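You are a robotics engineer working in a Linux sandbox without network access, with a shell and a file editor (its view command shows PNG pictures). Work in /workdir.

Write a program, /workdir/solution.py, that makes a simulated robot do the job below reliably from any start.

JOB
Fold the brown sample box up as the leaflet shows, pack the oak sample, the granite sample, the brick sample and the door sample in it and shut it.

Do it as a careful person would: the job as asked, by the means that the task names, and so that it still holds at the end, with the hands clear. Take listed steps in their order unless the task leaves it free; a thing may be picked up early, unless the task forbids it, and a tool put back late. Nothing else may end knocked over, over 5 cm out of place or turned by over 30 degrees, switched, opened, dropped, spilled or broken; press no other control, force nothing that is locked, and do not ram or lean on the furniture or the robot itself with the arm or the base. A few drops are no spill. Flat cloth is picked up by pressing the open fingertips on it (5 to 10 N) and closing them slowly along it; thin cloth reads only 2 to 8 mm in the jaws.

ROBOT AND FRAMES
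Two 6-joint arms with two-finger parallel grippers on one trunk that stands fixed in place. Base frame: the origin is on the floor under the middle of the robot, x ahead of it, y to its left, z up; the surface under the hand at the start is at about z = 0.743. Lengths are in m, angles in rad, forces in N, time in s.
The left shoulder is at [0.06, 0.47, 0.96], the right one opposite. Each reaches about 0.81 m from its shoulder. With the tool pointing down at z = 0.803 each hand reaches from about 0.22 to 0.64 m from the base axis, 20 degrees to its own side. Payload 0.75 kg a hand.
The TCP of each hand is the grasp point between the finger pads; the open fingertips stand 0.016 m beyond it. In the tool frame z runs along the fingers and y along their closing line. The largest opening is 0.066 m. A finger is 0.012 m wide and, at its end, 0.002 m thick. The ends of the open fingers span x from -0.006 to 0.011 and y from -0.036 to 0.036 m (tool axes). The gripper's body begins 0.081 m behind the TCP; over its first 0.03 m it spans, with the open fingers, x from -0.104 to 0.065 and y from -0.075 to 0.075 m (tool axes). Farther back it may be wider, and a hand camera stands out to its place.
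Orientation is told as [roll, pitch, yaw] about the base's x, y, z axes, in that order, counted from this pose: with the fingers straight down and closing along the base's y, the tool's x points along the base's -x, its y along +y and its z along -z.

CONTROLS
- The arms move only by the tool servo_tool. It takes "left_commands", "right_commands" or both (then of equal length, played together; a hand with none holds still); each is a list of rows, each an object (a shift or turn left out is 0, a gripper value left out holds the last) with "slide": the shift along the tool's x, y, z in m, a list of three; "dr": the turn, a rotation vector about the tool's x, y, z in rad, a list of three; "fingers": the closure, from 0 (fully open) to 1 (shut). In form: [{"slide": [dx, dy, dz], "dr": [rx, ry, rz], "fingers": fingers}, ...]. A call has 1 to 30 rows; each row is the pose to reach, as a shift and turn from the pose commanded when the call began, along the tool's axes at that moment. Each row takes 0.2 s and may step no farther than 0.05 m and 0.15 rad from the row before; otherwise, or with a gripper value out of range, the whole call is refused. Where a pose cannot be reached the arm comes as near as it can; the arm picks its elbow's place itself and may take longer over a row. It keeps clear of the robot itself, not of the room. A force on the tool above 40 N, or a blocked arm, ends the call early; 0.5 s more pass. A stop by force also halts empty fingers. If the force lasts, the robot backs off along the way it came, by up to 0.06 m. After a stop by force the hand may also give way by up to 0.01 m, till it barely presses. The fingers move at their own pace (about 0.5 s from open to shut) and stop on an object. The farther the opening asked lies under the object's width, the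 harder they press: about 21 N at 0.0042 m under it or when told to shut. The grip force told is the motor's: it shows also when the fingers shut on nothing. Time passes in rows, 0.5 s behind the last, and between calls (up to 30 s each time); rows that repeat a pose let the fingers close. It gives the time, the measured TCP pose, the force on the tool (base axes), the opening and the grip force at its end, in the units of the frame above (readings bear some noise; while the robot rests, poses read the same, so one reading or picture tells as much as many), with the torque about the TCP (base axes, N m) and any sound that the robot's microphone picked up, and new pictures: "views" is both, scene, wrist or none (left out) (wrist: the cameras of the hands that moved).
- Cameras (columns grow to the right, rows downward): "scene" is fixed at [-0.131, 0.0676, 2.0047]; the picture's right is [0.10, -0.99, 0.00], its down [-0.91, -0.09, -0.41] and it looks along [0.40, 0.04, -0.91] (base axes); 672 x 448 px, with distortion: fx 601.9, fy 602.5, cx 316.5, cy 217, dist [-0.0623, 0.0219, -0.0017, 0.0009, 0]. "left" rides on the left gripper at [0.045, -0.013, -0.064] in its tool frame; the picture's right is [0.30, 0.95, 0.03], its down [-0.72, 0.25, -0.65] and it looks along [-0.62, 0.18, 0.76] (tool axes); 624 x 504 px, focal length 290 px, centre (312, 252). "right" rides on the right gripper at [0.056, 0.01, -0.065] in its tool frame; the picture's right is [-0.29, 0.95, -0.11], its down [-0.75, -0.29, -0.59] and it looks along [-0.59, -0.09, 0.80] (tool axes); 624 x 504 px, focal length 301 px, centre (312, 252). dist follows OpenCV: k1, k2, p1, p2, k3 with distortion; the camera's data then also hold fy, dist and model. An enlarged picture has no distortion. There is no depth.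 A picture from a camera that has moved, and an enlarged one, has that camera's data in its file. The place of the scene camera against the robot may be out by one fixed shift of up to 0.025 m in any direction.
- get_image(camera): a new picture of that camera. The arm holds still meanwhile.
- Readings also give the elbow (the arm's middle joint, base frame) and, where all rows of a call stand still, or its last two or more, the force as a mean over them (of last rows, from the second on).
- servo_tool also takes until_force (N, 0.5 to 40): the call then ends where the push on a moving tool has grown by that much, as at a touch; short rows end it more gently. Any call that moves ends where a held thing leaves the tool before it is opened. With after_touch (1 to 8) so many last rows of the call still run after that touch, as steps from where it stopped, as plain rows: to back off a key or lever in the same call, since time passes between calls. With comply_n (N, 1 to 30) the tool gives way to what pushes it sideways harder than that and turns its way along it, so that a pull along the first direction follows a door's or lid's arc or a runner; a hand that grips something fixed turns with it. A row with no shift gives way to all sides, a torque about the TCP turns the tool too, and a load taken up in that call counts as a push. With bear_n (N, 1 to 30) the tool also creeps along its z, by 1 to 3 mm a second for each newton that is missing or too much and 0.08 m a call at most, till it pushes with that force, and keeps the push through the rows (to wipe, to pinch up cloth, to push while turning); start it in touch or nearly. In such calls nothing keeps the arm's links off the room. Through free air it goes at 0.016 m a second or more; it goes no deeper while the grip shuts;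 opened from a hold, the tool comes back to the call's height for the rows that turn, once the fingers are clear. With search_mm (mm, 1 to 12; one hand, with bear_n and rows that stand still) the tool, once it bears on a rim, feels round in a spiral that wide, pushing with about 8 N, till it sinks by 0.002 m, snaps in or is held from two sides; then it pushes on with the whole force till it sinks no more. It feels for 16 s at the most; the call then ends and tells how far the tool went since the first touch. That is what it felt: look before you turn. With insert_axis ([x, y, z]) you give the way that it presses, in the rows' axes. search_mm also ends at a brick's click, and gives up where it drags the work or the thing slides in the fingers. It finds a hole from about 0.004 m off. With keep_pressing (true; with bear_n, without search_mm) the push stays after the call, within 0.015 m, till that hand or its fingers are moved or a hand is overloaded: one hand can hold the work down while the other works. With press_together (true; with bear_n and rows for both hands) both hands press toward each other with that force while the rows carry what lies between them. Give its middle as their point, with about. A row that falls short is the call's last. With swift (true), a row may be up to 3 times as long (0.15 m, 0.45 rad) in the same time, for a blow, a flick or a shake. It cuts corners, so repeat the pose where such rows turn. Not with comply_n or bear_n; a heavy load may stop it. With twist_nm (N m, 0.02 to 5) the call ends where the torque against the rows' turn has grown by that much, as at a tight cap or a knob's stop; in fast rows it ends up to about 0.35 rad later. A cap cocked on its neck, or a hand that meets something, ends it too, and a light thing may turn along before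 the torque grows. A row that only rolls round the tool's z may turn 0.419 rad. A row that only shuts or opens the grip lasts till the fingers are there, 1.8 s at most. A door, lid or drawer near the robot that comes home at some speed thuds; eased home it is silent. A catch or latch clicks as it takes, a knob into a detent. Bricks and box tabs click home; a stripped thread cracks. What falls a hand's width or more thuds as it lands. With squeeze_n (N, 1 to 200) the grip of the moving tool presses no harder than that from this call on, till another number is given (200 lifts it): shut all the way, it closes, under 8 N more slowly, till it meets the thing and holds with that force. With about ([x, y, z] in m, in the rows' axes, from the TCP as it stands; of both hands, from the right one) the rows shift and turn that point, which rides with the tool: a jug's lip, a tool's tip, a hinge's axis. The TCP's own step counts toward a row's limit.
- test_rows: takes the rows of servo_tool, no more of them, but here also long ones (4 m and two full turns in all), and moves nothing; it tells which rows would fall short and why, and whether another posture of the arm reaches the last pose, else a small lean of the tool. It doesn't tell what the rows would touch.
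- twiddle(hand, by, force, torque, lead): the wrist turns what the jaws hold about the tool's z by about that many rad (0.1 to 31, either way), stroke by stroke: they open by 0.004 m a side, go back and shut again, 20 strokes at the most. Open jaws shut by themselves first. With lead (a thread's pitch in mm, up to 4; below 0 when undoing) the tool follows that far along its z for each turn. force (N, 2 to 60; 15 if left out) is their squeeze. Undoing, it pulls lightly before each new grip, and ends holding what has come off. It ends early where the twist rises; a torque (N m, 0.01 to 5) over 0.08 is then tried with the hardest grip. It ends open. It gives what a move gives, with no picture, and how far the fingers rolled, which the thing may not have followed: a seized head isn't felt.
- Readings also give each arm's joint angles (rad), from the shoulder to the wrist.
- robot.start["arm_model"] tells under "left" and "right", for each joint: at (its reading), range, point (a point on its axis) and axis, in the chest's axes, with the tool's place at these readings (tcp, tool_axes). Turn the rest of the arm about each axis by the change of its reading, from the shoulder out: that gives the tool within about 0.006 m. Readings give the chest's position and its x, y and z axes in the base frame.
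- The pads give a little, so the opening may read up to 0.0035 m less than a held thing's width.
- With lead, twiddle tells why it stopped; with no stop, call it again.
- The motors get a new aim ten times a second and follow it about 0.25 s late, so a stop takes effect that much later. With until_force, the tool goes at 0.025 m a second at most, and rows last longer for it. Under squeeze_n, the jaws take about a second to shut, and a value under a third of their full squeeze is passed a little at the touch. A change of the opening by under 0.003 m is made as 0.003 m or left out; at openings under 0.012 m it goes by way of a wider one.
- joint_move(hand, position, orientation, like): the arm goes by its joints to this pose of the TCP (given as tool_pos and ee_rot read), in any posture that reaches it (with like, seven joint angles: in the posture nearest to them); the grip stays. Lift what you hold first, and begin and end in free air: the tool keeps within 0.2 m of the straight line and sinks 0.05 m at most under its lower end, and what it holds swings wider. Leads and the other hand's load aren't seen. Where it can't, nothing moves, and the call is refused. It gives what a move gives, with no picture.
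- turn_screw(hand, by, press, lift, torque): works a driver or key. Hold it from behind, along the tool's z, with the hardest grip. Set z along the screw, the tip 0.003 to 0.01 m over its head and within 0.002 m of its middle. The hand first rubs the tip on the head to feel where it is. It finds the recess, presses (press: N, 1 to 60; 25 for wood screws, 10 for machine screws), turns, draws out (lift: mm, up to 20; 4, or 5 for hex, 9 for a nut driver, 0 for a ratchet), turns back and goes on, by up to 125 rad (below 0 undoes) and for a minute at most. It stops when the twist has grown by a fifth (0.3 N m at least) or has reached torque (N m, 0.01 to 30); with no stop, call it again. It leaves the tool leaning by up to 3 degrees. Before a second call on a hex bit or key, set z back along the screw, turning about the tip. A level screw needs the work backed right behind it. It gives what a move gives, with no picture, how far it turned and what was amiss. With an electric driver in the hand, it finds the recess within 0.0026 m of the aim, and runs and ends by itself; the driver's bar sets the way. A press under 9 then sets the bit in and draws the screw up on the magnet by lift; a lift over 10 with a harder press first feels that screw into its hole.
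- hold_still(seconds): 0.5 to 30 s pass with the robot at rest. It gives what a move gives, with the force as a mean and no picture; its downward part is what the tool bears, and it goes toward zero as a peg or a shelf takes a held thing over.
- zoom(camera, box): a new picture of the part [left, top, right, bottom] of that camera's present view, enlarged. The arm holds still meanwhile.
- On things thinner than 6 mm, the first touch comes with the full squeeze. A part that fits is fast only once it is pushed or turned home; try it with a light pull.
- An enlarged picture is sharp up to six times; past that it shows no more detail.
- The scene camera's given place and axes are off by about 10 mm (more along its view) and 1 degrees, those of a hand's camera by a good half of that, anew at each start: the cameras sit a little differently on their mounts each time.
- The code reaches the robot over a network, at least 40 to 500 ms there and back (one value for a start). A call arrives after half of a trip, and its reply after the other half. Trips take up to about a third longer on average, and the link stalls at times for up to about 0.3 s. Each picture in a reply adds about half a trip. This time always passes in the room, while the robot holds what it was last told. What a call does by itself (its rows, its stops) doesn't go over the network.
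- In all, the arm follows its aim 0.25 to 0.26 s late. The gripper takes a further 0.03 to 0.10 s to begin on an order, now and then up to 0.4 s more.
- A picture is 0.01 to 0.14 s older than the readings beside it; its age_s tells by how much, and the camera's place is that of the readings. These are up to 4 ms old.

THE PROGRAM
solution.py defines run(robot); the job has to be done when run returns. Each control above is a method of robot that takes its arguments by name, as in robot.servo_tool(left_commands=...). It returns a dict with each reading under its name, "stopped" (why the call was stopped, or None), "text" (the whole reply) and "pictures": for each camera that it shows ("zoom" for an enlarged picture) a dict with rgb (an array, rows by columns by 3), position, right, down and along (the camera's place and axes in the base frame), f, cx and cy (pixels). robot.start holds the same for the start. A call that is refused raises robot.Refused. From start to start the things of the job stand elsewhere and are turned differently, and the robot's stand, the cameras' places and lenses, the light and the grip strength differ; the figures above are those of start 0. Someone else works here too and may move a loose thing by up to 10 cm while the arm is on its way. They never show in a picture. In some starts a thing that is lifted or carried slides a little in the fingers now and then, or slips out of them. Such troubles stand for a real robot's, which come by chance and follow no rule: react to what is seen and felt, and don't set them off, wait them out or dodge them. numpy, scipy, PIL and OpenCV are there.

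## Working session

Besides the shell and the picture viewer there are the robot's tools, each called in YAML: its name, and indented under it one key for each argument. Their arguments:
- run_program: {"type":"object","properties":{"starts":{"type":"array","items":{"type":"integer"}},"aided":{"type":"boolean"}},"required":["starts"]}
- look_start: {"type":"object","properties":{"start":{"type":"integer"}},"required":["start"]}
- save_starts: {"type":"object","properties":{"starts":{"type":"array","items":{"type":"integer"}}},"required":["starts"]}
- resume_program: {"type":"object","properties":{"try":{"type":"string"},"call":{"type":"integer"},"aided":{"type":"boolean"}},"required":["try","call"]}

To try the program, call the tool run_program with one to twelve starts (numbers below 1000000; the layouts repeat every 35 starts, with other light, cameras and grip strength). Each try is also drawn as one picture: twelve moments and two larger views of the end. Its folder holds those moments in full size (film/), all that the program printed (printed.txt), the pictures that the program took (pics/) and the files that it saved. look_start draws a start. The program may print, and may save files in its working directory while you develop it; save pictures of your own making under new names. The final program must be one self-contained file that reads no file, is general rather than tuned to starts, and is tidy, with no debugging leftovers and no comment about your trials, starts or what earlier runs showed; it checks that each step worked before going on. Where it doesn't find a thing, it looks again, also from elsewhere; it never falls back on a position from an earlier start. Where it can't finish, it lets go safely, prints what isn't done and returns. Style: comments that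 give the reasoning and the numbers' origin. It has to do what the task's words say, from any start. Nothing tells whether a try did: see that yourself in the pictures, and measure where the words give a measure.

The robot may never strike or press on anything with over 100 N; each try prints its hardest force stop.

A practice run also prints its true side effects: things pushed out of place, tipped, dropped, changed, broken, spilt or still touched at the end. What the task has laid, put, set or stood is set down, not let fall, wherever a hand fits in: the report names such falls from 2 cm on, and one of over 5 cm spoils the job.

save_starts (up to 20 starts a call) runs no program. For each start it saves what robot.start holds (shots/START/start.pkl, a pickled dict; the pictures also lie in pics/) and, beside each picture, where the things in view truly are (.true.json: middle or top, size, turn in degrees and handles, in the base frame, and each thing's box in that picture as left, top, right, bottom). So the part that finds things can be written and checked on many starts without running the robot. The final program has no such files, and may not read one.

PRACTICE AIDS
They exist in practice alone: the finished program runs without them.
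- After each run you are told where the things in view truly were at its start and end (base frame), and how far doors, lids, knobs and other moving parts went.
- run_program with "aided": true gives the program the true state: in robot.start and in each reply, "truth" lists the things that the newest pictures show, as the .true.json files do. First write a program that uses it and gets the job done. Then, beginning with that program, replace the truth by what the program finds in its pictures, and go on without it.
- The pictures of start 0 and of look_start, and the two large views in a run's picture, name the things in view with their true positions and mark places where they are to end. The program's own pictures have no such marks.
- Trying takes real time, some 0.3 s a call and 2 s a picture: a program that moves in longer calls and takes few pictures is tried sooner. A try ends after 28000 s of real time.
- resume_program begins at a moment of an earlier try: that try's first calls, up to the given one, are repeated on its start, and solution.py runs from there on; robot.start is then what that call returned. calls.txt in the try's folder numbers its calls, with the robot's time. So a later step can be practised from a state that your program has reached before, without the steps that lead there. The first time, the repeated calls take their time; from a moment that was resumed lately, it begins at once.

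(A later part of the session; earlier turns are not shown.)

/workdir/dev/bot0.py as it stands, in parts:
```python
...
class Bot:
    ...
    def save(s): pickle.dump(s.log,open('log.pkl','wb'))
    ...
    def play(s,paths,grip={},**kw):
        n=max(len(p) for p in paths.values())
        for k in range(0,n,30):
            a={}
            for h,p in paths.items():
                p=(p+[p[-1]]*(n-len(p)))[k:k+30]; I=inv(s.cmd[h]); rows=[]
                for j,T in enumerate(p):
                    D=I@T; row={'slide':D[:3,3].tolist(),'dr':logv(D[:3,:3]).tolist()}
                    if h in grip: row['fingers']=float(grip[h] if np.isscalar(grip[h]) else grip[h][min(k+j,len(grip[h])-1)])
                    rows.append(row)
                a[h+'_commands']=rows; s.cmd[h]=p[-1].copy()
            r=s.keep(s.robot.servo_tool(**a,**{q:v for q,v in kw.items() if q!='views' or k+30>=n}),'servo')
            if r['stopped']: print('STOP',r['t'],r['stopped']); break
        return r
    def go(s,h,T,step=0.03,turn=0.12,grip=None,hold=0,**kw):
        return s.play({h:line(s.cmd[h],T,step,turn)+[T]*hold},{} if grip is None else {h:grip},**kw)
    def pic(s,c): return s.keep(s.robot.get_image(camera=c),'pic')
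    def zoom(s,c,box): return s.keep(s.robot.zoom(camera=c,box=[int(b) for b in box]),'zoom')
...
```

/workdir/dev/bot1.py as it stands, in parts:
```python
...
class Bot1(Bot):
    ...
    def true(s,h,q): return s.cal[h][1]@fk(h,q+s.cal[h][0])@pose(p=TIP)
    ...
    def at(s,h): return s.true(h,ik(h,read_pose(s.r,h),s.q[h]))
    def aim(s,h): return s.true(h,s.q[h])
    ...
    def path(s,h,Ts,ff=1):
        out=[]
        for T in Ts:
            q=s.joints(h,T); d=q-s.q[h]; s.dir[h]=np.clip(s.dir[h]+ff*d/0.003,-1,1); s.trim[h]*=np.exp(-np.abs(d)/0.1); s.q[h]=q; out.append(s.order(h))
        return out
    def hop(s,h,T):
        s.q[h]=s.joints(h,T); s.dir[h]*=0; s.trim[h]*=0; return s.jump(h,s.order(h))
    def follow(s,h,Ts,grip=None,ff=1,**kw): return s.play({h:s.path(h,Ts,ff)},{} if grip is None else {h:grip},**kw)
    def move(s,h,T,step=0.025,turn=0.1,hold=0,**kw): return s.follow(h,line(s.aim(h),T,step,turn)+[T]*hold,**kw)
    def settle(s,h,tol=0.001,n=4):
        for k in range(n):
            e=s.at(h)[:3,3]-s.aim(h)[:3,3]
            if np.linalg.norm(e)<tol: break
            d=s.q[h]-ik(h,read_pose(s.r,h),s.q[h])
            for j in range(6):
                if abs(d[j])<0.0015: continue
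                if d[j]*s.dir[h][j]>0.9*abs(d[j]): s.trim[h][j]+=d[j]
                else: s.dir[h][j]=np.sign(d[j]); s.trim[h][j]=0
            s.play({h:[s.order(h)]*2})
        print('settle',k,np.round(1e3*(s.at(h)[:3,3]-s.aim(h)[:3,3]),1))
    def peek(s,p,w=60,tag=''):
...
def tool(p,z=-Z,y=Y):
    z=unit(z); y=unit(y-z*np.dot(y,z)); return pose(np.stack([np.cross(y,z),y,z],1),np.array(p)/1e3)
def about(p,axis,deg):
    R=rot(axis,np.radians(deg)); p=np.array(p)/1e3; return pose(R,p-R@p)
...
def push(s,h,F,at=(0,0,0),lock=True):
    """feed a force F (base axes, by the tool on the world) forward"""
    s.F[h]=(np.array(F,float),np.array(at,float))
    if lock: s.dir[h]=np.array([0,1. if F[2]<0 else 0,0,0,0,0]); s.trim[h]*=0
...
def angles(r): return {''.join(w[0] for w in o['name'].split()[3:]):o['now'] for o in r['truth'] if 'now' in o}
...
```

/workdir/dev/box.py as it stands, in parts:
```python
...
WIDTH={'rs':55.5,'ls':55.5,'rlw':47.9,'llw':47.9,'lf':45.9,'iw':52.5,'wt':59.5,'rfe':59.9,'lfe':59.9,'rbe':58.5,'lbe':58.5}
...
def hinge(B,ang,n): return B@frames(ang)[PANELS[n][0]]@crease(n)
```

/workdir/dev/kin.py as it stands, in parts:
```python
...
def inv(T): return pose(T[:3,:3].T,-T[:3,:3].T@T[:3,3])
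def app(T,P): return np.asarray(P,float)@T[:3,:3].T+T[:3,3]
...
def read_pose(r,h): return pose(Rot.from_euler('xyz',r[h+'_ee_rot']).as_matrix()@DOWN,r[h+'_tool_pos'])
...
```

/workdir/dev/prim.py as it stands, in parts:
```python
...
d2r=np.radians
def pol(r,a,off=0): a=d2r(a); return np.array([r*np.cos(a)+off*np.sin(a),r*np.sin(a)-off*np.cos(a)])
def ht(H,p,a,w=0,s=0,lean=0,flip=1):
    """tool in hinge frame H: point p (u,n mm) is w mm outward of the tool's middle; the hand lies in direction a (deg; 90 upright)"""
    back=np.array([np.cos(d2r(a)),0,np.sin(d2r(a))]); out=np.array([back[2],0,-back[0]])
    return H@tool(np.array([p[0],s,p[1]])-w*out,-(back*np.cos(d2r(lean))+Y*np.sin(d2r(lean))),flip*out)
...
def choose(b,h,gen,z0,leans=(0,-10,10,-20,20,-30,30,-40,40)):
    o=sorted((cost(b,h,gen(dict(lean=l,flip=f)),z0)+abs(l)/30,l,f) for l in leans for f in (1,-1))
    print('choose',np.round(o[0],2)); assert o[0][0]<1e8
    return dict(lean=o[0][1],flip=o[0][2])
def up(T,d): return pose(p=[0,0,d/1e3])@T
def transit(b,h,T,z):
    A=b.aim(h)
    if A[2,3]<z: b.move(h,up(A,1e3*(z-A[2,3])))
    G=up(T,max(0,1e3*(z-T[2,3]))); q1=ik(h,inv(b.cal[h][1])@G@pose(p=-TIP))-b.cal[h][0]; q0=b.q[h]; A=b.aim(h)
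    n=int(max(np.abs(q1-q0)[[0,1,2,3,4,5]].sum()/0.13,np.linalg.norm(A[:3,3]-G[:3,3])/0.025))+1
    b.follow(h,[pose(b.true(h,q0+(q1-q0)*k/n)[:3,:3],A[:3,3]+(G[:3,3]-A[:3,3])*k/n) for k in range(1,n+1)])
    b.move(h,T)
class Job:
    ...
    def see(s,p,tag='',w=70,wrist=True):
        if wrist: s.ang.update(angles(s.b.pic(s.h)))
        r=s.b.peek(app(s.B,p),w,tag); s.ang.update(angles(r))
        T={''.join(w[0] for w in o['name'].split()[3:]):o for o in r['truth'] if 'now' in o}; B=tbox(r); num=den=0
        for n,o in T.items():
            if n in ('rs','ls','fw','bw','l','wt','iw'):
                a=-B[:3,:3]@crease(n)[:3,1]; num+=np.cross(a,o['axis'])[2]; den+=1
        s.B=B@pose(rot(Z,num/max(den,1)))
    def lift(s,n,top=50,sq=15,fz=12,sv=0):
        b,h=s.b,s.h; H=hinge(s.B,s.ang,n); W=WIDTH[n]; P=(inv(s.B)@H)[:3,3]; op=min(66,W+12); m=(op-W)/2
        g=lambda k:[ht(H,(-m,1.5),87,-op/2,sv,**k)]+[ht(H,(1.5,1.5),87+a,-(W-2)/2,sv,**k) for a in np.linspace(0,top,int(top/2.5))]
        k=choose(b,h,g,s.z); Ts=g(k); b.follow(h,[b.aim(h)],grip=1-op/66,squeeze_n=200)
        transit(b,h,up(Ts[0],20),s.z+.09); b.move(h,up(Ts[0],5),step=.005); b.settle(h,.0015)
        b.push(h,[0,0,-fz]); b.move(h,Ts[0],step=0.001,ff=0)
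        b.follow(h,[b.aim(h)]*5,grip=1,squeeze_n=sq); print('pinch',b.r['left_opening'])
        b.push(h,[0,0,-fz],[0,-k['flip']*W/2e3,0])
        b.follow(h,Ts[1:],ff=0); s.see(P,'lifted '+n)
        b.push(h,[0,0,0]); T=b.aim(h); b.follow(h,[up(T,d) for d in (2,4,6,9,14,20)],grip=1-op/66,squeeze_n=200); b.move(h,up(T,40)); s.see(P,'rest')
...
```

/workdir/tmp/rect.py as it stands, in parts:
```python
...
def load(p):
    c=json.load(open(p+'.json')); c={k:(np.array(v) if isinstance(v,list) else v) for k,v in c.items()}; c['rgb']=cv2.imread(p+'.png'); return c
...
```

View /workdir/start0/pics/000_scene.png

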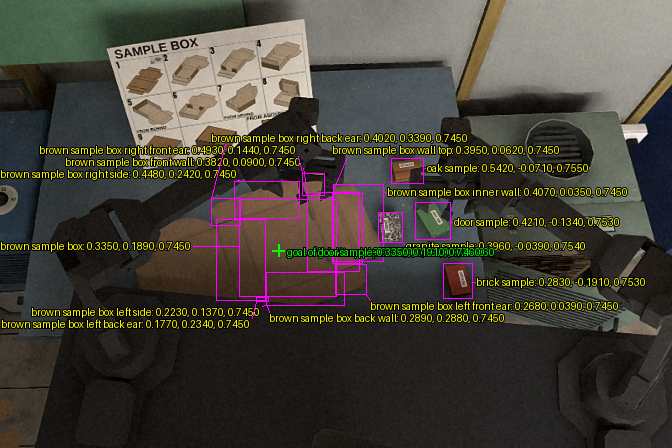

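View /workdir/tmp/m0.png

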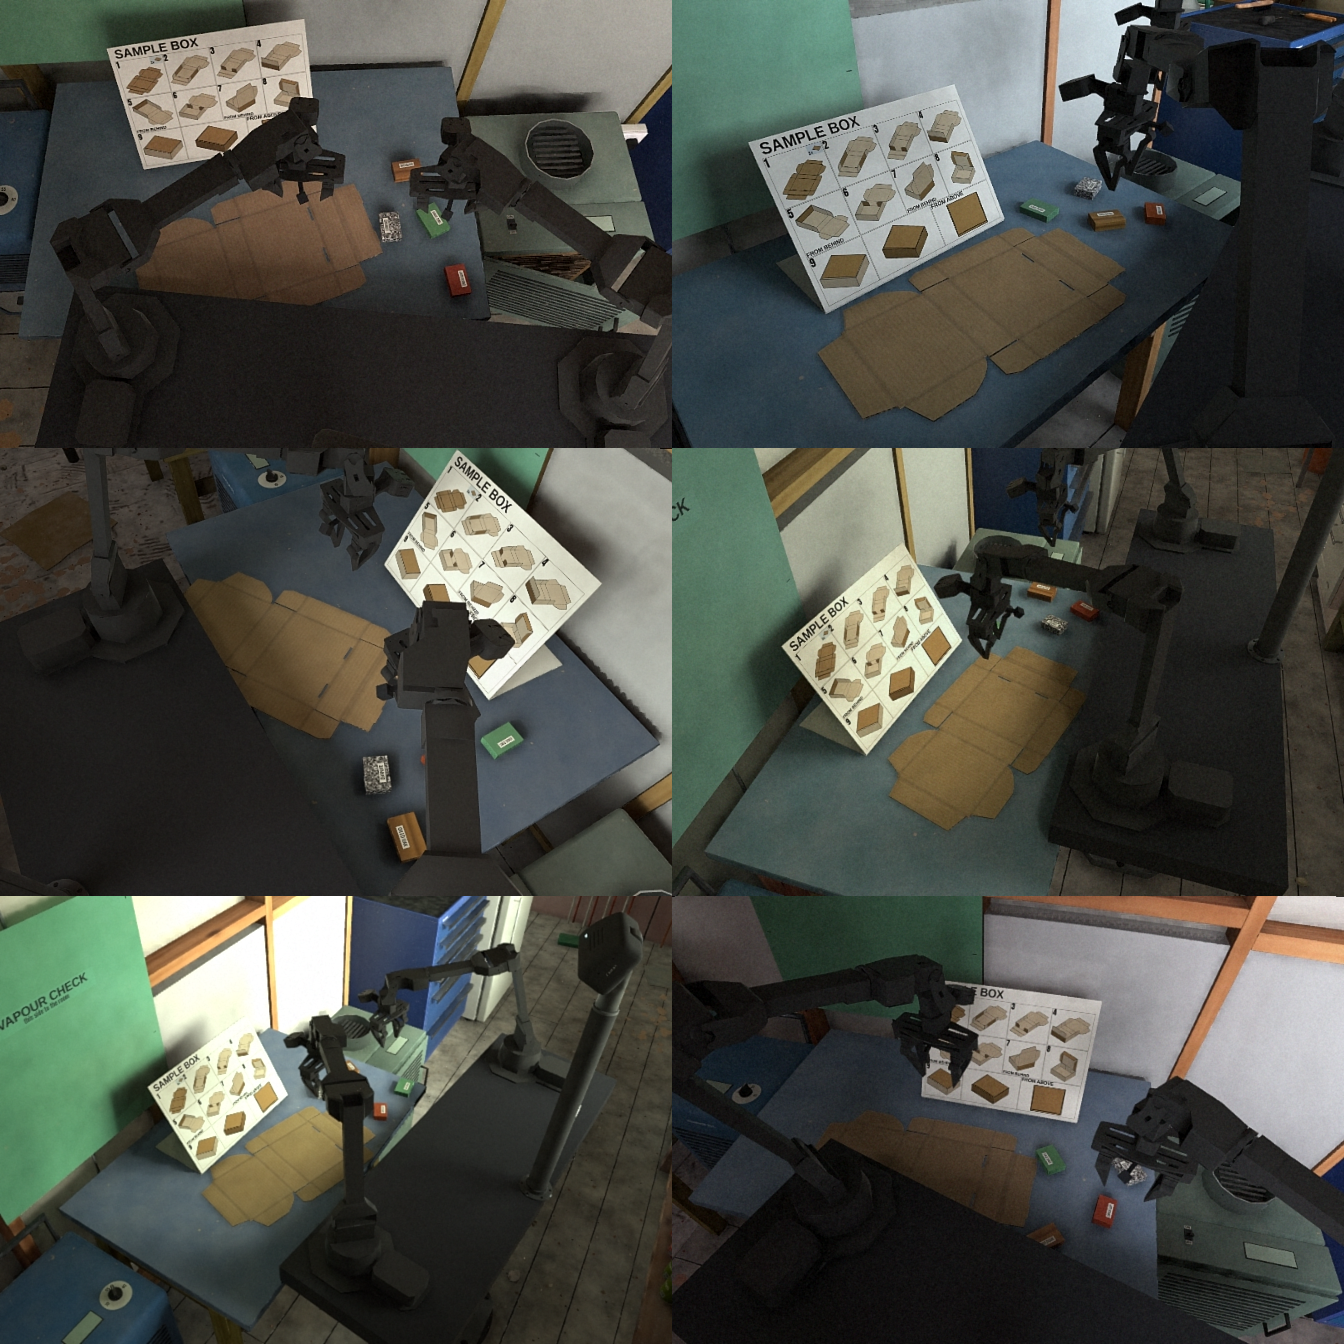

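```bash
cd /workdir && ls runs/009_start11 runs/009_start11/pics runs/007_start11/pics && cat runs/009_start11/printed.txt | head -40; cat tmp/top.py; python3 -c "
import json
d=json.load(open('shots/11/pics/000_scene.true.json'));print(json.dumps(d)[:3500])"; ls shots/11/pics
```

```text
runs/007_start11/pics:
000_left.json
000_left.png
000_right.json
000_right.png
000_scene.json
000_scene.png
011_left.json
011_left.png
012_zoom.json
012_zoom.png
013_left.json
013_left.png
015_zoom.json
015_zoom.png
016_left.json
016_left.png
017_zoom.json
017_zoom.png
025_left.json
025_left.png
027_zoom.json
027_zoom.png
028_left.json
028_left.png
030_zoom.json
030_zoom.png
031_left.json
031_left.png
032_zoom.json
032_zoom.png
033_left.json
033_left.png
034_zoom.json
034_zoom.png
043_left.json
043_left.png
044_zoom.json
044_zoom.png
045_left.json
045_left.png
047_zoom.json
047_zoom.png
048_left.json
048_left.png
049_zoom.json
049_zoom.png
050_left.json
050_left.png
051_zoom.json
051_zoom.png
052_left.json
052_left.png
054_zoom.json
054_zoom.png

runs/009_start11:
calls.txt
film
film.png
log.pkl
pics
printed.txt
solution.py

runs/009_start11/pics:
000_left.json
000_left.png
000_right.json
000_right.png
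000_scene.json
000_scene.png
001_left.json
001_left.png
002_zoom.json
002_zoom.png
018_left.json
018_left.png
019_zoom.json
019_zoom.png
023_left.json
023_left.png
024_zoom.json
024_zoom.png
2 0.0 start [0.407, 0.134, 0.733] 0.0 0 {} ([-0.2, 0.1, -0.2], 0.0661, 0.1)
choose [0.93 0.   1.  ]
settle 3 [0.5 0.2 0. ]
pinch 0.0481
16 28.3 lifted rs [0.414, 0.133, 0.733] 1.0 0 {} ([1.8, -0.7, 1.3], 0.0, 19.0)
20 31.3 rest [0.408, 0.133, 0.733] 0.0 0 {} ([2.4, -3.1, -3.3], 0.0661, 0.1)
choose [ 5.59 40.   -1.  ]
Traceback (most recent call last):
  File "solution.py", line 8, in run
    j.lift(n); j.fold(n)
               ~~~~~~^^^
  File "/workdir/dev/prim.py", line 59, in fold
    transit(b,h,T0@pose(p=[0,0,-.035]),s.z+.09); b.move(h,T0,step=.008); s.see(P,'around')
    ~~~~~~~^^^^^^^^^^^^^^^^^^^^^^^^^^^^^^^^^^^^
  File "/workdir/dev/prim.py", line 32, in transit
    b.move(h,T)
    ~~~~~~^^^^^
  File "/workdir/dev/bot1.py", line 41, in move
    def move(s,h,T,step=0.025,turn=0.1,hold=0,**kw): return s.follow(h,line(s.aim(h),T,step,turn)+[T]*hold,**kw)
                                                            ~~~~~~~~^^^^^^^^^^^^^^^^^^^^^^^^^^^^^^^^^^^^^^^^^^^^
  File "/workdir/dev/bot1.py", line 40, in follow
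    def follow(s,h,Ts,grip=None,ff=1,**kw): return s.play({h:s.path(h,Ts,ff)},{} if grip is None else {h:grip},**kw)
                                                             ~~~~~~^^^^^^^^^
  File "/workdir/dev/bot1.py", line 36, in path
    q=s.joints(h,T); d=q-s.q[h]; s.dir[h]=np.clip(s.dir[h]+ff*d/0.003,-1,1); s.trim[h]*=np.exp(-np.abs(d)/0.1); s.q[h]=q; out.append(s.order(h))
  File "/workdir/dev/bot1.py", line 27, in joints
    q=ik(h,inv(s.cal[h][1])@T@pose(p=-TIP),s.q[h]); assert q is not None and (q>LO).all() and (q<HI).all(),(h,T,q)
                                                           ^^^^^^^^^^^^^^^^^^^^^^^^^^^^^^^^^^^^^^^^^^^^^^^
AssertionError: ('left', array([[ 0.2717, -0.9063, -0.3237,  0.56  ],
       [-0.766 , -0.    , -0.6428,  0.1555],
       [ 0.5826,  0.4226, -0.6943,  0.7771],
       [ 0.    ,  0.    ,  0.    ,  1.    ]]), array([-0.2814,  1.2282, -0.9415, -0.7983,  1.5   , -1.8797]))
import sys; sys.path[:0]=['dev','.']
from vis0 import *; from mont import mont
ims=[]
for i in range(20):
    s=pickle.load(open(f'shots/{i}/start.pkl','rb')); c=s['pictures']['scene']; T=json.load(open(f'shots/{i}/pics/000_scene.true.json'))['things']; z=T[0]['foot_top_z'][0]
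    k=300; xs=1.0-np.arange(k)/k; ys=1.0-np.arange(int(1.5*k))/k
    Yg,Xg=np.meshgrid(ys,xs); uv=pix(c,app(inv(cam_pose(c)),np.stack([Xg,Yg,Xg*0+z],-1))).astype(np.float32)
    im=cv2.remap(c['rgb'][...,::-1].copy(),uv[...,0],uv[...,1],cv2.INTER_LINEAR); im=(255*(im/255)**0.7).astype(np.uint8)
    f=lambda p:np.int32(np.stack([(1-p[...,1])*k,(1-p[...,0])*k],-1))
    B=pose(rot(Z,np.radians(T[0]['yaw'])),T[0]['centre']); cv2.polylines(im,[f(app(B,np.c_[OUT,OUT[:,0]*0]))],True,(0,255,0))
    for o in T:
        if o['name'].endswith('sample'): cv2.circle(im,f(np.array(o['centre'])),3,(255,0,255),-1)
    for h,col in (('left',(255,255,0)),('right',(0,0,255))):
        for r in (0.6,0.75): cv2.circle(im,f(SH[h]),int(r*k),col,1)
    cv2.putText(im,str(i),(5,25),0,0.8,(0,255,255),2); ims.append(im)
mont(ims,'tmp/a.png',4,450)
{"time_s": 0.0, "things": [{"name": "brown sample box", "centre": [0.407, 0.134, 0.733], "size": [0.193, 0.163, 0.003], "yaw": 0.0, "tilt": 0, "foot_top_z": [0.731, 0.734], "box": [332, 220, 424, 283]}, {"name": "oak sample", "centre": [0.626, -0.083, 0.742], "size": [0.072, 0.046, 0.022], "yaw": 39.0, "tilt": 0, "foot_top_z": [0.731, 0.753], "box": [288, 167, 320, 191]}, {"name": "brown sample box inside", "top": [0.407, 0.135, 0.734], "size": [0.166, 0.126], "yaw": 0.0}, {"name": "granite sample", "centre": [0.425, -0.229, 0.742], "size": [0.062, 0.043, 0.021], "yaw": -29.0, "tilt": 0, "foot_top_z": [0.731, 0.752], "box": [370, 145, 390, 163]}, {"name": "brick sample", "centre": [0.386, -0.139, 0.741], "size": [0.064, 0.041, 0.02], "yaw": -52.0, "tilt": 0, "foot_top_z": [0.731, 0.751], "box": [382, 166, 408, 185]}, {"name": "door sample", "centre": [0.524, -0.229, 0.74], "size": [0.068, 0.047, 0.018], "yaw": -112.0, "tilt": 0, "foot_top_z": [0.731, 0.749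], "box": [336, 142, 362, 163]}, {"name": "brown sample box back wall", "centre": [0.406, 0.243, 0.733], "moves": "turns", "axis": [1.0, 0.0, 0.0], "pivot": [0.406, 0.215, 0.733], "now": -0.0, "shut_open": [90.0, 0.0], "box": [328, 273, 423, 305]}, {"name": "brown sample box left side", "centre": [0.282, 0.133, 0.733], "moves": "turns", "axis": [0.0, 1.0, 0.0], "pivot": [0.31, 0.133, 0.733], "now": 0.0, "shut_open": [90.0, 0.0], "box": [423, 229, 450, 284]}, {"name": "brown sample box left back ear", "centre": [0.282, 0.241, 0.733], "handles": [[0.293, 0.263, 0.733]], "moves": "turns", "axis": [1.0, 0.0, 0.0], "pivot": [0.282, 0.211, 0.733], "now": 0.0, "shut_open": [90.0, 0.0], "box": [425, 281, 449, 307]}, {"name": "brown sample box front wall", "centre": [0.407, 0.024, 0.733], "moves": "turns", "axis": [-1.0, 0.0, 0.0], "pivot": [0.407, 0.052, 0.733], "now": -0.0, "shut_open": [90.0, 0.0], "box": [343, 206, 424, 228]}, {"name": "brown sample box right side", "centre": [0.531, 0.134, 0.733], "moves": "turns", "axis": [0.0, -1.0, 0.0], "pivot": [0.503, 0.134, 0.733], "now": 0.0, "shut_open": [90.0, 0.0], "box": [308, 220, 343, 273]}, {"name": "brown sample box right back ear", "centre": [0.53, 0.241, 0.733], "handles": [[0.526, 0.264, 0.733]], "moves": "turns", "axis": [1.0, 0.0, 0.0], "pivot": [0.531, 0.212, 0.733], "now": 0.0, "shut_open": [90.0, 0.0], "box": [305, 269, 332, 295]}, {"name": "brown sample box wall top", "centre": [0.407, -0.007, 0.733], "moves": "turns", "axis": [-1.0, 0.0, 0.0], "pivot": [0.407, -0.003, 0.733], "now": -0.0, "shut_open": [90.0, 0.0], "box": [347, 204, 422, 213]}, {"name": "brown sample box left front ear", "centre": [0.283, 0.026, 0.733], "handles": [[0.294, 0.003, 0.733]], "moves": "turns", "axis": [-1.0, 0.0, 0.0], "pivot": [0.282, 0.055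, 0.733], "now": -0.0, "shut_open": [90.0, 0.0], "box": [424, 213, 445, 232]}, {"name": "brown sample box lid", "centre": [0.406, 0.347, 0.733], "moves": "turns", "axis": [1.0, 0.0, 0.0], "pivot": [0.406, 0.27, 0.733], "now": 0.0, "shut_open": [90.0, 0.0], "box": [317, 294, 421, 376]}, {"name": "brown sample box right front ear", "centre": [0.531, 0.026, 0.733], "handles": [[0.527, 0.004, 0.733]], "moves": "turns", "axis": [-1.0, 0.0, 0.0], "pivot": [0.532, 0.056, 0.733], "now": -0.0, "shut_open": [90.0, 0.0], "box": [321, 204, 344, 221]}]}
000_left.json
000_left.png
000_left.true.json
000_right.json
000_right.png
000_right.true.json
000_scene.json
000_scene.png
000_scene.true.json
```

```bash
cd /workdir && cat > solution.py <<'E'
import sys; sys.path.insert(0,'/workdir/dev')
from prim import *
import io,contextlib
def quiet(f,*a,**k):
    with contextlib.redirect_stdout(io.StringIO()): return f(*a,**k)
def trial(j,n,tilt,fz,sq,top=14,gap=3,rate=2,zoom=False):
    b,h=j.b,j.h; H=hinge(j.B,{},n); W=WIDTH[n]; op=66; m=op-W-gap; k=dict(lean=0,flip=1 if n=='rs' else -1)
    def st():
        T=inv(H)@b.at(h); o=b.r['left_opening']/2*k['flip']; i_,o_=app(T,[0,-o,0])*1e3,app(T,[0,o,0])*1e3
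        return 'in %.1f,%.1f out %.1f,%.1f'%(i_[0],i_[2]-1.5,o_[0],o_[2]+1.5)
    T0=ht(H,(-m,1.5),90+tilt,-op/2,**k)
    if np.linalg.norm(b.aim(h)[:3,3]-T0[:3,3])>.05: transit(b,h,up(T0,20),j.z+.09)
    b.move(h,up(T0,6),step=.005); quiet(b.settle,h,.001)
    b.push(h,[0,0,-fz]); b.move(h,T0,step=0.002,ff=0); s0=st()
    b.follow(h,[b.aim(h)]*5,grip=1,squeeze_n=sq); s1=st(); o=b.r['left_opening']*1e3
    if zoom: b.zoom(h,[60,120,564,420])
    b.push(h,[0,0,-fz],[0,-k['flip']*o/2e3,0]); p=app(T0,[0,-k['flip']*o/2e3,0])*1e3
    b.follow(h,[about(p,-H[:3,1],a)@T0 for a in np.arange(rate,top+.1,rate)],ff=0,views='wrist'); s2=st(); a=angles(b.r).get(n)
    print(len(b.log)-1,n,'tilt',tilt,'F',fz,'S',sq,'|',s0,'|',s1,'|',s2,'op %.1f %.1f'%(o,b.r['left_opening']*1e3),'ANGLE',a)
    b.push(h,[0,0,0]); T=b.aim(h); b.follow(h,[up(T,d) for d in (0,0,3,8,14)],grip=0,squeeze_n=200); quiet(j.see,[0,0,0],wrist=False)
def run(robot):
    j=Job(robot)
    try:
        j.b.hop('right',tool([330,-300,950]))
        for n in ('ls','rs'):
          for fz,sq in ((15,8),(25,15)):
            for tilt in (-4,-3,-2,-1,0): trial(j,n,tilt,fz,sq,zoom=n=='ls' and fz==25)
    finally: j.b.save()
E
```

```text
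(no output)
```

run_program:
  starts: [11]
  aided: true

```text
start 11: the program crashed; ended at 168 s after 102 calls; force stops 1, the hardest at 40 N; side effects: none; picture: runs/010_start11/film.png
truly, at the start (base frame, m): brown sample box middle [0.407, 0.134, 0.733], turned 0.0 degrees; oak sample middle [0.626, -0.083, 0.742], turned 39.0 degrees; brown sample box inside top [0.407, 0.135, 0.734], turned 0.0 degrees; granite sample middle [0.425, -0.229, 0.742], turned -29.0 degrees; brick sample middle [0.386, -0.139, 0.741], turned -52.0 degrees; door sample middle [0.524, -0.229, 0.74], turned -112.0 degrees; brown sample box back wall middle [0.406, 0.243, 0.733], turned to -0.0 degrees (shut 90.0, open 0.0); brown sample box left side middle [0.282, 0.133, 0.733], turned to 0.0 degrees (shut 90.0, open 0.0); brown sample box left back ear middle [0.282, 0.241, 0.733], turned to 0.0 degrees (shut 90.0, open 0.0); brown sample box front wall middle [0.407, 0.024, 0.733], turned to -0.0 degrees (shut 90.0, open 0.0); brown sample box right side middle [0.531, 0.134, 0.733], turned to 0.0 degrees (shut 90.0, open 0.0); brown sample box right back ear middle [0.53, 0.241, 0.733], turned to 0.0 degrees (shut 90.0, open 0.0); brown sample box wall top middle [0.407, -0.007, 0.733], turned to -0.0 degrees (shut 90.0, open 0.0); brown sample box left front ear middle [0.283, 0.026, 0.733], turned to -0.0 degrees (shut 90.0, open 0.0); brown sample box lid middle [0.406, 0.347, 0.733], turned to 0.0 degrees (shut 90.0, open 0.0); brown sample box right front ear middle [0.531, 0.026, 0.733], turned to -0.0 degrees (shut 90.0, open 0.0)
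truly, at the end (base frame, m): brown sample box middle [0.461, 0.105, 0.733], turned -1.0 degrees; oak sample middle [0.626, -0.083, 0.742], turned 39.0 degrees; brown sample box inside top [0.461, 0.106, 0.734], turned -1.0 degrees; granite sample middle [0.425, -0.229, 0.742], turned -29.0 degrees; brick sample middle [0.386, -0.139, 0.741], turned -52.0 degrees; door sample middle [0.524, -0.229, 0.74], turned -112.0 degrees; brown sample box left side middle [0.337, 0.107, 0.733], turned to 0.0 degrees (shut 90.0, open 0.0); brown sample box left front ear middle [0.335, -0.001, 0.733], turned to 0.1 degrees (shut 90.0, open 0.0); brown sample box left back ear middle [0.339, 0.215, 0.733], turned to 0.2 degrees (shut 90.0, open 0.0); brown sample box front wall middle [0.459, -0.005, 0.733], turned to 0.0 degrees (shut 90.0, open 0.0); brown sample box back wall middle [0.463, 0.214, 0.733], turned to -0.0 degrees (shut 90.0, open 0.0); brown sample box wall top middle [0.458, -0.035, 0.733], turned to -0.0 degrees (shut 90.0, open 0.0); brown sample box inner wall middle [0.458, -0.066, 0.733], turned to 0.0 degrees (shut 90.0, open 0.0); brown sample box left lid wing middle [0.352, 0.323, 0.733], turned to 0.0 degrees (shut 90.0, open 0.0); brown sample box right side middle [0.585, 0.102, 0.733], turned to 0.0 degrees (shut 90.0, open 0.0); brown sample box lid middle [0.465, 0.318, 0.733], turned to -0.0 degrees (shut 90.0, open 0.0)
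truly, parts that move: brown sample box back wall turns from 90 (shut) to 0 (open) degrees: -0 at the start, -0 to -0 on the way, -0 at the end; brown sample box left side turns from 90 (shut) to 0 (open) degrees: 0 at the start, 0 to 15.1 on the way, 0 at the end; brown sample box left back ear turns from 90 (shut) to 0 (open) degrees: 0 at the start, 0 to 0.2 on the way, 0.2 at the end; brown sample box front wall turns from 90 (shut) to 0 (open) degrees: -0 at the start, -0 to -0 on the way, 0 at the end; brown sample box right side turns from 90 (shut) to 0 (open) degrees: 0 at the start, 0 to 0.1 on the way, 0 at the end; brown sample box right back ear turns from 90 (shut) to 0 (open) degrees: 0 at the start, 0 to 0 on the way, 0 at the end; brown sample box wall top turns from 90 (shut) to 0 (open) degrees: -0 at the start, -0 to -0 on the way, -0 at the end; brown sample box left front ear turns from 90 (shut) to 0 (open) degrees: -0 at the start, -0 to 0.1 on the way, 0.1 at the end
407, 0.134, 0.733] 0.0 0 {} ([-0.2, 0.1, -0.2], 0.0661, 0.1)
10 ls tilt -4 F 15 S 8 | in -6.6,0.8 out 59.1,-0.3 | in 6.2,-0.4 out 57.7,-0.3 | in 5.8,0.4 out 56.3,12.5 op 51.6 51.3 ANGLE 13.3
19 ls tilt -3 F 15 S 8 | in -4.8,-0.3 out 60.9,-0.2 | in -3.8,-0.2 out 55.8,-0.2 | in -4.0,0.1 out 53.8,14.0 op 59.7 58.9 ANGLE 15.1
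29 ls tilt -2 F 15 S 8 | in -8.2,-0.2 out 57.6,0.9 | in -7.9,-0.3 out 55.0,0.8 | in -3.5,0.5 out 42.2,12.8 op 62.9 46.7 ANGLE 0.0
39 ls tilt -1 F 15 S 8 | in -6.6,-0.2 out 59.2,2.1 | in -5.8,-0.3 out 54.5,1.7 | in -0.2,0.2 out 38.0,11.7 op 60.3 39.1 ANGLE 0.0
49 ls tilt 0 F 15 S 8 | in -5.0,-0.1 out 60.8,3.3 | in 19.5,-0.3 out 19.5,2.7 | in 20.1,-0.3 out 20.1,2.7 op 0.0 0.0 ANGLE -0.0
58 ls tilt -4 F 25 S 15 | in -5.5,0.7 out 59.7,-0.3 | in 6.2,-0.4 out 58.1,-0.3 | in 5.8,0.0 out 56.6,12.1 op 51.9 51.6 ANGLE 13.2
69 ls tilt -3 F 25 S 15 | in -6.0,-0.1 out 59.7,-0.3 | in -3.8,-0.4 out 56.1,-0.3 | in -3.8,-0.2 out 54.5,13.7 op 60.0 59.4 ANGLE 15.0
STOP 125.8 stopped in row 3 (left hand): the force on the tool passed its limit at 40 N (the readings are from after the stop); the commanded pose is now the measured one
77 ls tilt -2 F 25 S 15 | in -5.4,0.1 out 60.6,0.9 | in 28.3,0.0 out 28.3,3.0 | in 24.5,1.0 out 24.5,4.0 op 0.0 0.0 ANGLE 0.0
88 ls tilt -1 F 25 S 15 | in -6.1,2.2 out 60.0,4.4 | in 27.4,1.8 out 27.4,4.8 | in 25.5,0.6 out 25.5,3.6 op 0.0 0.0 ANGLE 0.0
99 ls tilt 0 F 25 S 15 | in -6.1,4.6 out 60.0,7.9 | in 27.3,3.5 out 27.3,6.5 | in 25.3,0.2 out 25.3,3.2 op 0.0 0.0 ANGLE -0.0
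Traceback (most recent call last):
  File "solution.py", line 27, in run
    for tilt in (-4,-3,-2,-1,0): trial(j,n,tilt,fz,sq,zoom=n=='ls' and fz==25)
                                 ~~~~~^^^^^^^^^^^^^^^^^^^^^^^^^^^^^^^^^^^^^^^^
  File "solution.py", line 12, in trial
    if np.linalg.norm(b.aim(h)[:3,3]-T0[:3,3])>.05: transit(b,h,up(T0,20),j.z+.09)
                                                    ~~~~~~~^^^^^^^^^^^^^^^^^^^^^^^
  File "/workdir/dev/prim.py", line 29, in transit
    G=up(T,max(0,1e3*(z-T[2,3]))); q1=ik(h,inv(b.cal[h][1])@G@pose(p=-TIP))-b.cal[h][0]; q0=b.q[h]; A=b.aim(h)
                                      ~~~~~~~~~~~~~~~~~~~~~~~~~~~~~~~~~~~~~^~~~~~~~~~~~
TypeError: unsupported operand type(s) for -: 'NoneType' and 'float'
```

```bash
cd /workdir && python3 - <<'E'
s=open('dev/bot0.py').read()
s=s.replace("if r['stopped']: print('STOP',r['t'],r['stopped']); break","""if r['stopped']:
                print('STOP',r['t'],r['stopped'])
                for h in paths: s.cmd[h]=read_pose(r,h)
                break""")
open('dev/bot0.py','w').write(s)
s=open('dev/bot1.py').read()
s=s.replace("        print('settle',k,","        if np.linalg.norm(s.at(h)[:3,3]-s.aim(h)[:3,3])>2*tol: print('settle',k,")
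open('dev/bot1.py','w').write(s)
s=open('dev/prim.py').read()
s=s[:s.index("    def lift(")]
s=s.replace("    print('choose',np.round(o[0],2)); assert o[0][0]<1e8","    if o[0][1]: print('choose',np.round(o[0],2))\n    assert o[0][0]<1e8")
s+='''    def st(s,H,k):
        b=s.b; T=inv(H)@b.at(s.h); o=b.r['left_opening']/2*k['flip']; i_,o_=app(T,[0,-o,0])*1e3,app(T,[0,o,0])*1e3
        return 'in %.1f,%.1f out %.1f,%.1f op %.1f'%(i_[0],i_[2]-1.5,o_[0],o_[2]+1.5,abs(o)*2e3)
    def lift(s,n,top=52,sq=11,fz=20,sv=0,gap=3):
        b,h=s.b,s.h; H=hinge(s.B,s.ang,n); W=WIDTH[n]; P=(inv(s.B)@H)[:3,3]; op=min(66,W+12); tilt=np.degrees(3.55/W)
        g=lambda k:[ht(H,(W+gap,-1.5),90-tilt,op/2,sv,**k)]+[ht(H,(0,1.5),90-tilt+a,-W/2,sv,**k) for a in np.linspace(0,top,5)]
        k=choose(b,h,g,s.z); T0=g(k)[0]; b.follow(h,[b.aim(h)],grip=1-op/66,squeeze_n=200)
        transit(b,h,up(T0,20),s.z+.09); b.move(h,up(T0,6),step=.005); b.settle(h,.001)
        b.push(h,[0,0,-fz]); b.move(h,T0,step=0.002,ff=0); s0=s.st(H,k)
        b.follow(h,[b.aim(h)]*5,grip=1,squeeze_n=sq); o=b.r['left_opening']; s1=s.st(H,k)
        b.push(h,[0,0,-fz],[0,-k['flip']*o/2,0]); p=app(T0,[0,-k['flip']*o/2,0])*1e3
        b.follow(h,[about(p,-H[:3,1],a)@T0 for a in np.arange(2,top+.1,2)],ff=0); print(s0,'|',s1,'|',s.st(H,k)); s.see(P,'lifted '+n)
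        b.push(h,[0,0,0]); T=b.aim(h); b.follow(h,[up(T,d) for d in (0,0,3,6,9,14,20)],grip=1-op/66,squeeze_n=200); b.move(h,up(T,40)); s.see(P,'rest')
    def fold(s,n,top=158,a1=132,r0=12,sv=0,fz=3):
        b,h=s.b,s.h; H=hinge(s.B,s.ang,n); W=WIDTH[n]; P=(inv(s.B)@H)[:3,3]; th=s.ang[n]; depth=min(20,(W-r0)*np.sin(d2r(th))); r=W-depth
        aa=np.linspace(th,90,14); ws=3+depth/np.tan(d2r(aa))
        g=lambda k:[ht(H,pol(W,a,1.5)-[0,depth],90,w/2,sv,**k) for a,w in zip(aa,ws)]+[ht(H,pol(r,a),a,0,sv,**k) for a in np.linspace(93,a1,int((a1-90)/3))]
        k=choose(b,h,g,s.z); Ts=g(k); op=min(66,ws[0]+14)
        b.follow(h,[b.aim(h)],grip=1-op/66,squeeze_n=200)
        transit(b,h,up(Ts[0],35),s.z+.06); b.move(h,Ts[0],step=.008); s.see(P,'around')
        b.follow(h,Ts[:1]*2+Ts[:14],grip=list(1-np.r_[ws[0],ws[0],ws]/66)); s.see(P,'closed')
        b.follow(h,[b.aim(h)]*2,grip=1); b.push(h,[0,0,-fz],lock=False)
        b.follow(h,Ts[14:]); s.see(P,'turned')
        b.push(h,[0,0,0],lock=False)
        aa=np.r_[a1+2,a1+4,np.linspace(a1+6,top,8)]; w=16
        b.follow(h,[ht(H,pol(r,a,1.5),a1,w/2,sv,**k) for a in aa],grip=1-w/66); s.see(P,'pressed')
        aa=np.linspace(top,75,16)
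        b.follow(h,[ht(H,pol(r,a,1.5),t,w/2,sv,**k) for a,t in zip(aa,np.linspace(a1,90,16))]); b.move(h,up(b.aim(h),40),grip=.4); s.see(P,'rest')
'''
open('dev/prim.py','w').write(s)
E
cat > solution.py <<'E'
import sys; sys.path.insert(0,'/workdir/dev')
from prim import *
def run(robot):
    j=Job(robot)
    try:
        j.b.hop('right',tool([330,-300,950]))
        for n in ('rs','ls'):
            j.lift(n); j.fold(n)
    finally: j.b.save()
E
```

```text
(no output)
```

run_program:
  starts: [11]
  aided: true

```text
start 11: the program crashed; ended at 16 s after 12 calls; force stops 0; side effects: none; picture: runs/011_start11/film.png
truly, at the start (base frame, m): brown sample box middle [0.407, 0.134, 0.733], turned 0.0 degrees; oak sample middle [0.626, -0.083, 0.742], turned 39.0 degrees; brown sample box inside top [0.407, 0.135, 0.734], turned 0.0 degrees; granite sample middle [0.425, -0.229, 0.742], turned -29.0 degrees; brick sample middle [0.386, -0.139, 0.741], turned -52.0 degrees; door sample middle [0.524, -0.229, 0.74], turned -112.0 degrees; brown sample box back wall middle [0.406, 0.243, 0.733], turned to -0.0 degrees (shut 90.0, open 0.0); brown sample box left side middle [0.282, 0.133, 0.733], turned to 0.0 degrees (shut 90.0, open 0.0); brown sample box left back ear middle [0.282, 0.241, 0.733], turned to 0.0 degrees (shut 90.0, open 0.0); brown sample box front wall middle [0.407, 0.024, 0.733], turned to -0.0 degrees (shut 90.0, open 0.0); brown sample box right side middle [0.531, 0.134, 0.733], turned to 0.0 degrees (shut 90.0, open 0.0); brown sample box right back ear middle [0.53, 0.241, 0.733], turned to 0.0 degrees (shut 90.0, open 0.0); brown sample box wall top middle [0.407, -0.007, 0.733], turned to -0.0 degrees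 (shut 90.0, open 0.0); brown sample box left front ear middle [0.283, 0.026, 0.733], turned to -0.0 degrees (shut 90.0, open 0.0); brown sample box lid middle [0.406, 0.347, 0.733], turned to 0.0 degrees (shut 90.0, open 0.0); brown sample box right front ear middle [0.531, 0.026, 0.733], turned to -0.0 degrees (shut 90.0, open 0.0)
truly, at the end (base frame, m): brown sample box middle [0.407, 0.134, 0.733], turned 0.0 degrees; oak sample middle [0.626, -0.083, 0.742], turned 39.0 degrees; brown sample box inside top [0.407, 0.135, 0.734], turned 0.0 degrees; granite sample middle [0.425, -0.229, 0.742], turned -29.0 degrees; brick sample middle [0.386, -0.139, 0.741], turned -52.0 degrees; door sample middle [0.524, -0.229, 0.74], turned -112.0 degrees; brown sample box right side middle [0.531, 0.134, 0.733], turned to 0.0 degrees (shut 90.0, open 0.0); brown sample box right front ear middle [0.531, 0.026, 0.733], turned to -0.0 degrees (shut 90.0, open 0.0); brown sample box right back ear middle [0.53, 0.241, 0.733], turned to 0.0 degrees (shut 90.0, open 0.0); brown sample box front wall middle [0.407, 0.024, 0.733], turned to -0.0 degrees (shut 90.0, open 0.0); brown sample box back wall middle [0.406, 0.243, 0.733], turned to -0.0 degrees (shut 90.0, open 0.0); brown sample box wall top middle [0.407, -0.007, 0.733], turned to -0.0 degrees (shut 90.0, open 0.0); brown sample box inner wall middle [0.407, -0.037, 0.733], turned to -0.0 degrees (shut 90.0, open 0.0); brown sample box right lid wing middle [0.519, 0.351, 0.733], turned to 0.0 degrees (shut 90.0, open 0.0); brown sample box lid middle [0.406, 0.347, 0.733], turned to 0.0 degrees (shut 90.0, open 0.0); brown sample box left side middle [0.282, 0.133, 0.733], turned to 0.0 degrees (shut 90.0, open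 0.0)
truly, parts that move: brown sample box back wall turns from 90 (shut) to 0 (open) degrees: -0 at the start, -0 to -0 on the way, -0 at the end; brown sample box left side turns from 90 (shut) to 0 (open) degrees: 0 at the start, 0 to 0 on the way, 0 at the end; brown sample box left back ear turns from 90 (shut) to 0 (open) degrees: 0 at the start, 0 to 0 on the way, 0 at the end; brown sample box front wall turns from 90 (shut) to 0 (open) degrees: -0 at the start, -0 to -0 on the way, -0 at the end; brown sample box right side turns from 90 (shut) to 0 (open) degrees: 0 at the start, 0 to 0 on the way, 0 at the end; brown sample box right back ear turns from 90 (shut) to 0 (open) degrees: 0 at the start, 0 to 0 on the way, 0 at the end; brown sample box wall top turns from 90 (shut) to 0 (open) degrees: -0 at the start, -0 to -0 on the way, -0 at the end; brown sample box left front ear turns from 90 (shut) to 0 (open) degrees: -0 at the start, -0 to -0 on the way, -0 at the end
2 0.0 start [0.407, 0.134, 0.733] 0.0 0 {} ([-0.2, 0.1, -0.2], 0.0661, 0.1)
settle 3 [ 1.7 -1.2  4.4]
Traceback (most recent call last):
  File "solution.py", line 8, in run
    j.lift(n); j.fold(n)
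    ~~~~~~^^^
  File "/workdir/dev/prim.py", line 53, in lift
    b.push(h,[0,0,-fz]); b.move(h,T0,step=0.002,ff=0); s0=s.st(H,k)
                         ~~~~~~^^^^^^^^^^^^^^^^^^^^^^
  File "/workdir/dev/bot1.py", line 41, in move
    def move(s,h,T,step=0.025,turn=0.1,hold=0,**kw): return s.follow(h,line(s.aim(h),T,step,turn)+[T]*hold,**kw)
                                                            ~~~~~~~~^^^^^^^^^^^^^^^^^^^^^^^^^^^^^^^^^^^^^^^^^^^^
  File "/workdir/dev/bot1.py", line 40, in follow
    def follow(s,h,Ts,grip=None,ff=1,**kw): return s.play({h:s.path(h,Ts,ff)},{} if grip is None else {h:grip},**kw)
                                                   ~~~~~~^^^^^^^^^^^^^^^^^^^^^^^^^^^^^^^^^^^^^^^^^^^^^^^^^^^^^^^^^^^
  File "/workdir/dev/bot0.py", line 28, in play
    r=s.keep(s.robot.servo_tool(**a,**{q:v for q,v in kw.items() if q!='views' or k+30>=n}),'servo')
             ~~~~~~~~~~~~~~~~~~^^^^^^^^^^^^^^^^^^^^^^^^^^^^^^^^^^^^^^^^^^^^^^^^^^^^^^^^^^^^
Refused: row 1 steps farther than a row can; nothing moved
```

```bash
cd /workdir && python3 - <<'E'
import sys; sys.path.insert(0,'dev')
from prim import *
L=pickle.load(open('runs/011_start11/log.pkl','rb'))
for i,e in enumerate(L):
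    if e['call']=='servo': print(i,e['t'],ik('left',e['cmd']['left']),ik('left',e['read']['left']),e['left_joint angles'],e['stopped'])
print(L[-1]['text'][:900]); print(L[-4]['text'][:500])
E
```

```text
4 2.8 [-0.7588  0.3155 -0.1525  0.0005  1.3986 -0.7558] [-0.7584  0.3329 -0.1581  0.0005  1.413  -0.7554] [0.759, 0.333, 0.0, 1.412, 0.0, 1.414, 0.754] None
5 8.8 [-0.5808  0.9957 -0.9071 -0.1177  1.491   0.952 ] [-0.5846  1.0066 -0.9152 -0.1137  1.5046  0.9497] [0.585, 1.009, 0.0, 0.653, 0.113, 1.506, -0.949] None
6 10.2 [-0.5831  1.0807 -0.828  -0.1188  1.3362  0.9578] [-0.5842  1.0937 -0.8523 -0.1157  1.3625  0.9579] [0.585, 1.094, 0.0, 0.717, 0.115, 1.365, -0.958] None
7 11.5 [-0.5836  1.1046 -0.8291 -0.119   1.3122  0.9588] [-0.5841  1.114  -0.84   -0.116   1.3253  0.959 ] [0.585, 1.115, 0.0, 0.728, 0.115, 1.326, -0.958] None
8 12.6 [-0.5836  1.0703 -0.8279 -0.119   1.3031  0.9528] [-0.5841  1.113  -0.845  -0.114   1.3208  0.9513] [0.585, 1.114, 0.0, 0.723, 0.115, 1.321, -0.953] None
9 13.6 [-0.5836  1.0703 -0.8108 -0.121   1.2986  0.9588] [-0.584   1.1073 -0.8236 -0.1177  1.3122  0.9589] [0.585, 1.11, 0.0, 0.744, 0.117, 1.316, -0.958] None
10 14.6 [-0.5836  1.1046 -0.8449 -0.113   1.3202  0.9528] [-0.5841  1.1166 -0.8552 -0.1122  1.3365  0.9566] [0.585, 1.117, 0.0, 0.714, 0.112, 1.337, -0.956] None
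11 15.7 [-0.5836  1.0703 -0.8279 -0.119   1.3122  0.9528] [-0.5842  1.1125 -0.8447 -0.1185  1.3293  0.9551] [0.585, 1.112, 0.0, 0.726, 0.119, 1.33, -0.955] None
t: 15.7
left_tool_pos: [0.531, 0.1309, 0.7616]
left_ee_rot: [-0.089, -0.077, -1.506]
left_ft_force: [9.8, -7.1, -2.4]
left_torque: [0.1, 0.1, -0.03]
left_opening: 0.0661
left_grasp_force: 0.1
left_joint angles: [0.585, 1.112, 0.0, 0.726, 0.119, 1.33, -0.955]
left_elbow: [0.3059, 0.3072, 1.039]
right_tool_pos: [0.3372, -0.302, 0.9653]
right_ee_rot: [-0.072, -0.031, 0.043]
right_ft_force: [4.0, 1.8, 0.1]
right_torque: [-0.06, 0.12, -0.02]
right_opening: 0.0661
right_grasp_force: 0.0
right_joint angles: [0.592, -0.056, 0.0, 1.96, -0.08, 1.25, 0.574]
right_elbow: [0.0951, -0.4461, 1.2631]
left joints allow a turn about the tool's z of: [2.094, -4.014]
chest position: [0.0, -0.0001, 0.96]
chest axes: [[1.0, 0.0, 0.0], [0.0, 1.0, 0.0], [0.0, 0.0, 1.0]]
t: 12.6
left_tool_pos: [0.5329, 0.1308, 0.7612]
left_ee_rot: [-0.08, -0.078, -1.503]
left_ft_force: [9.8, -6.3, -3.1]
left_torque: [0.05, 0.14, 0.03]
left_opening: 0.0661
left_grasp_force: 0.0
left_joint angles: [0.585, 1.114, 0.0, 0.723, 0.115, 1.321, -0.953]
left_elbow: [0.306, 0.307, 1.039]
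right_tool_pos: [0.3372, -0.302, 0.9653]
right_ee_rot: [-0.072, -0.031, 0.043]
right_ft_force: [3.1, 3.3, 0.2]
right_torque: [0.0, 0.13, -0.02]
right_opening: 0.0661
right_grasp_force: 0.0
right_joint angl
```

```bash
cd /workdir && python3 tmp/top.py
```

```text
(no output)
```

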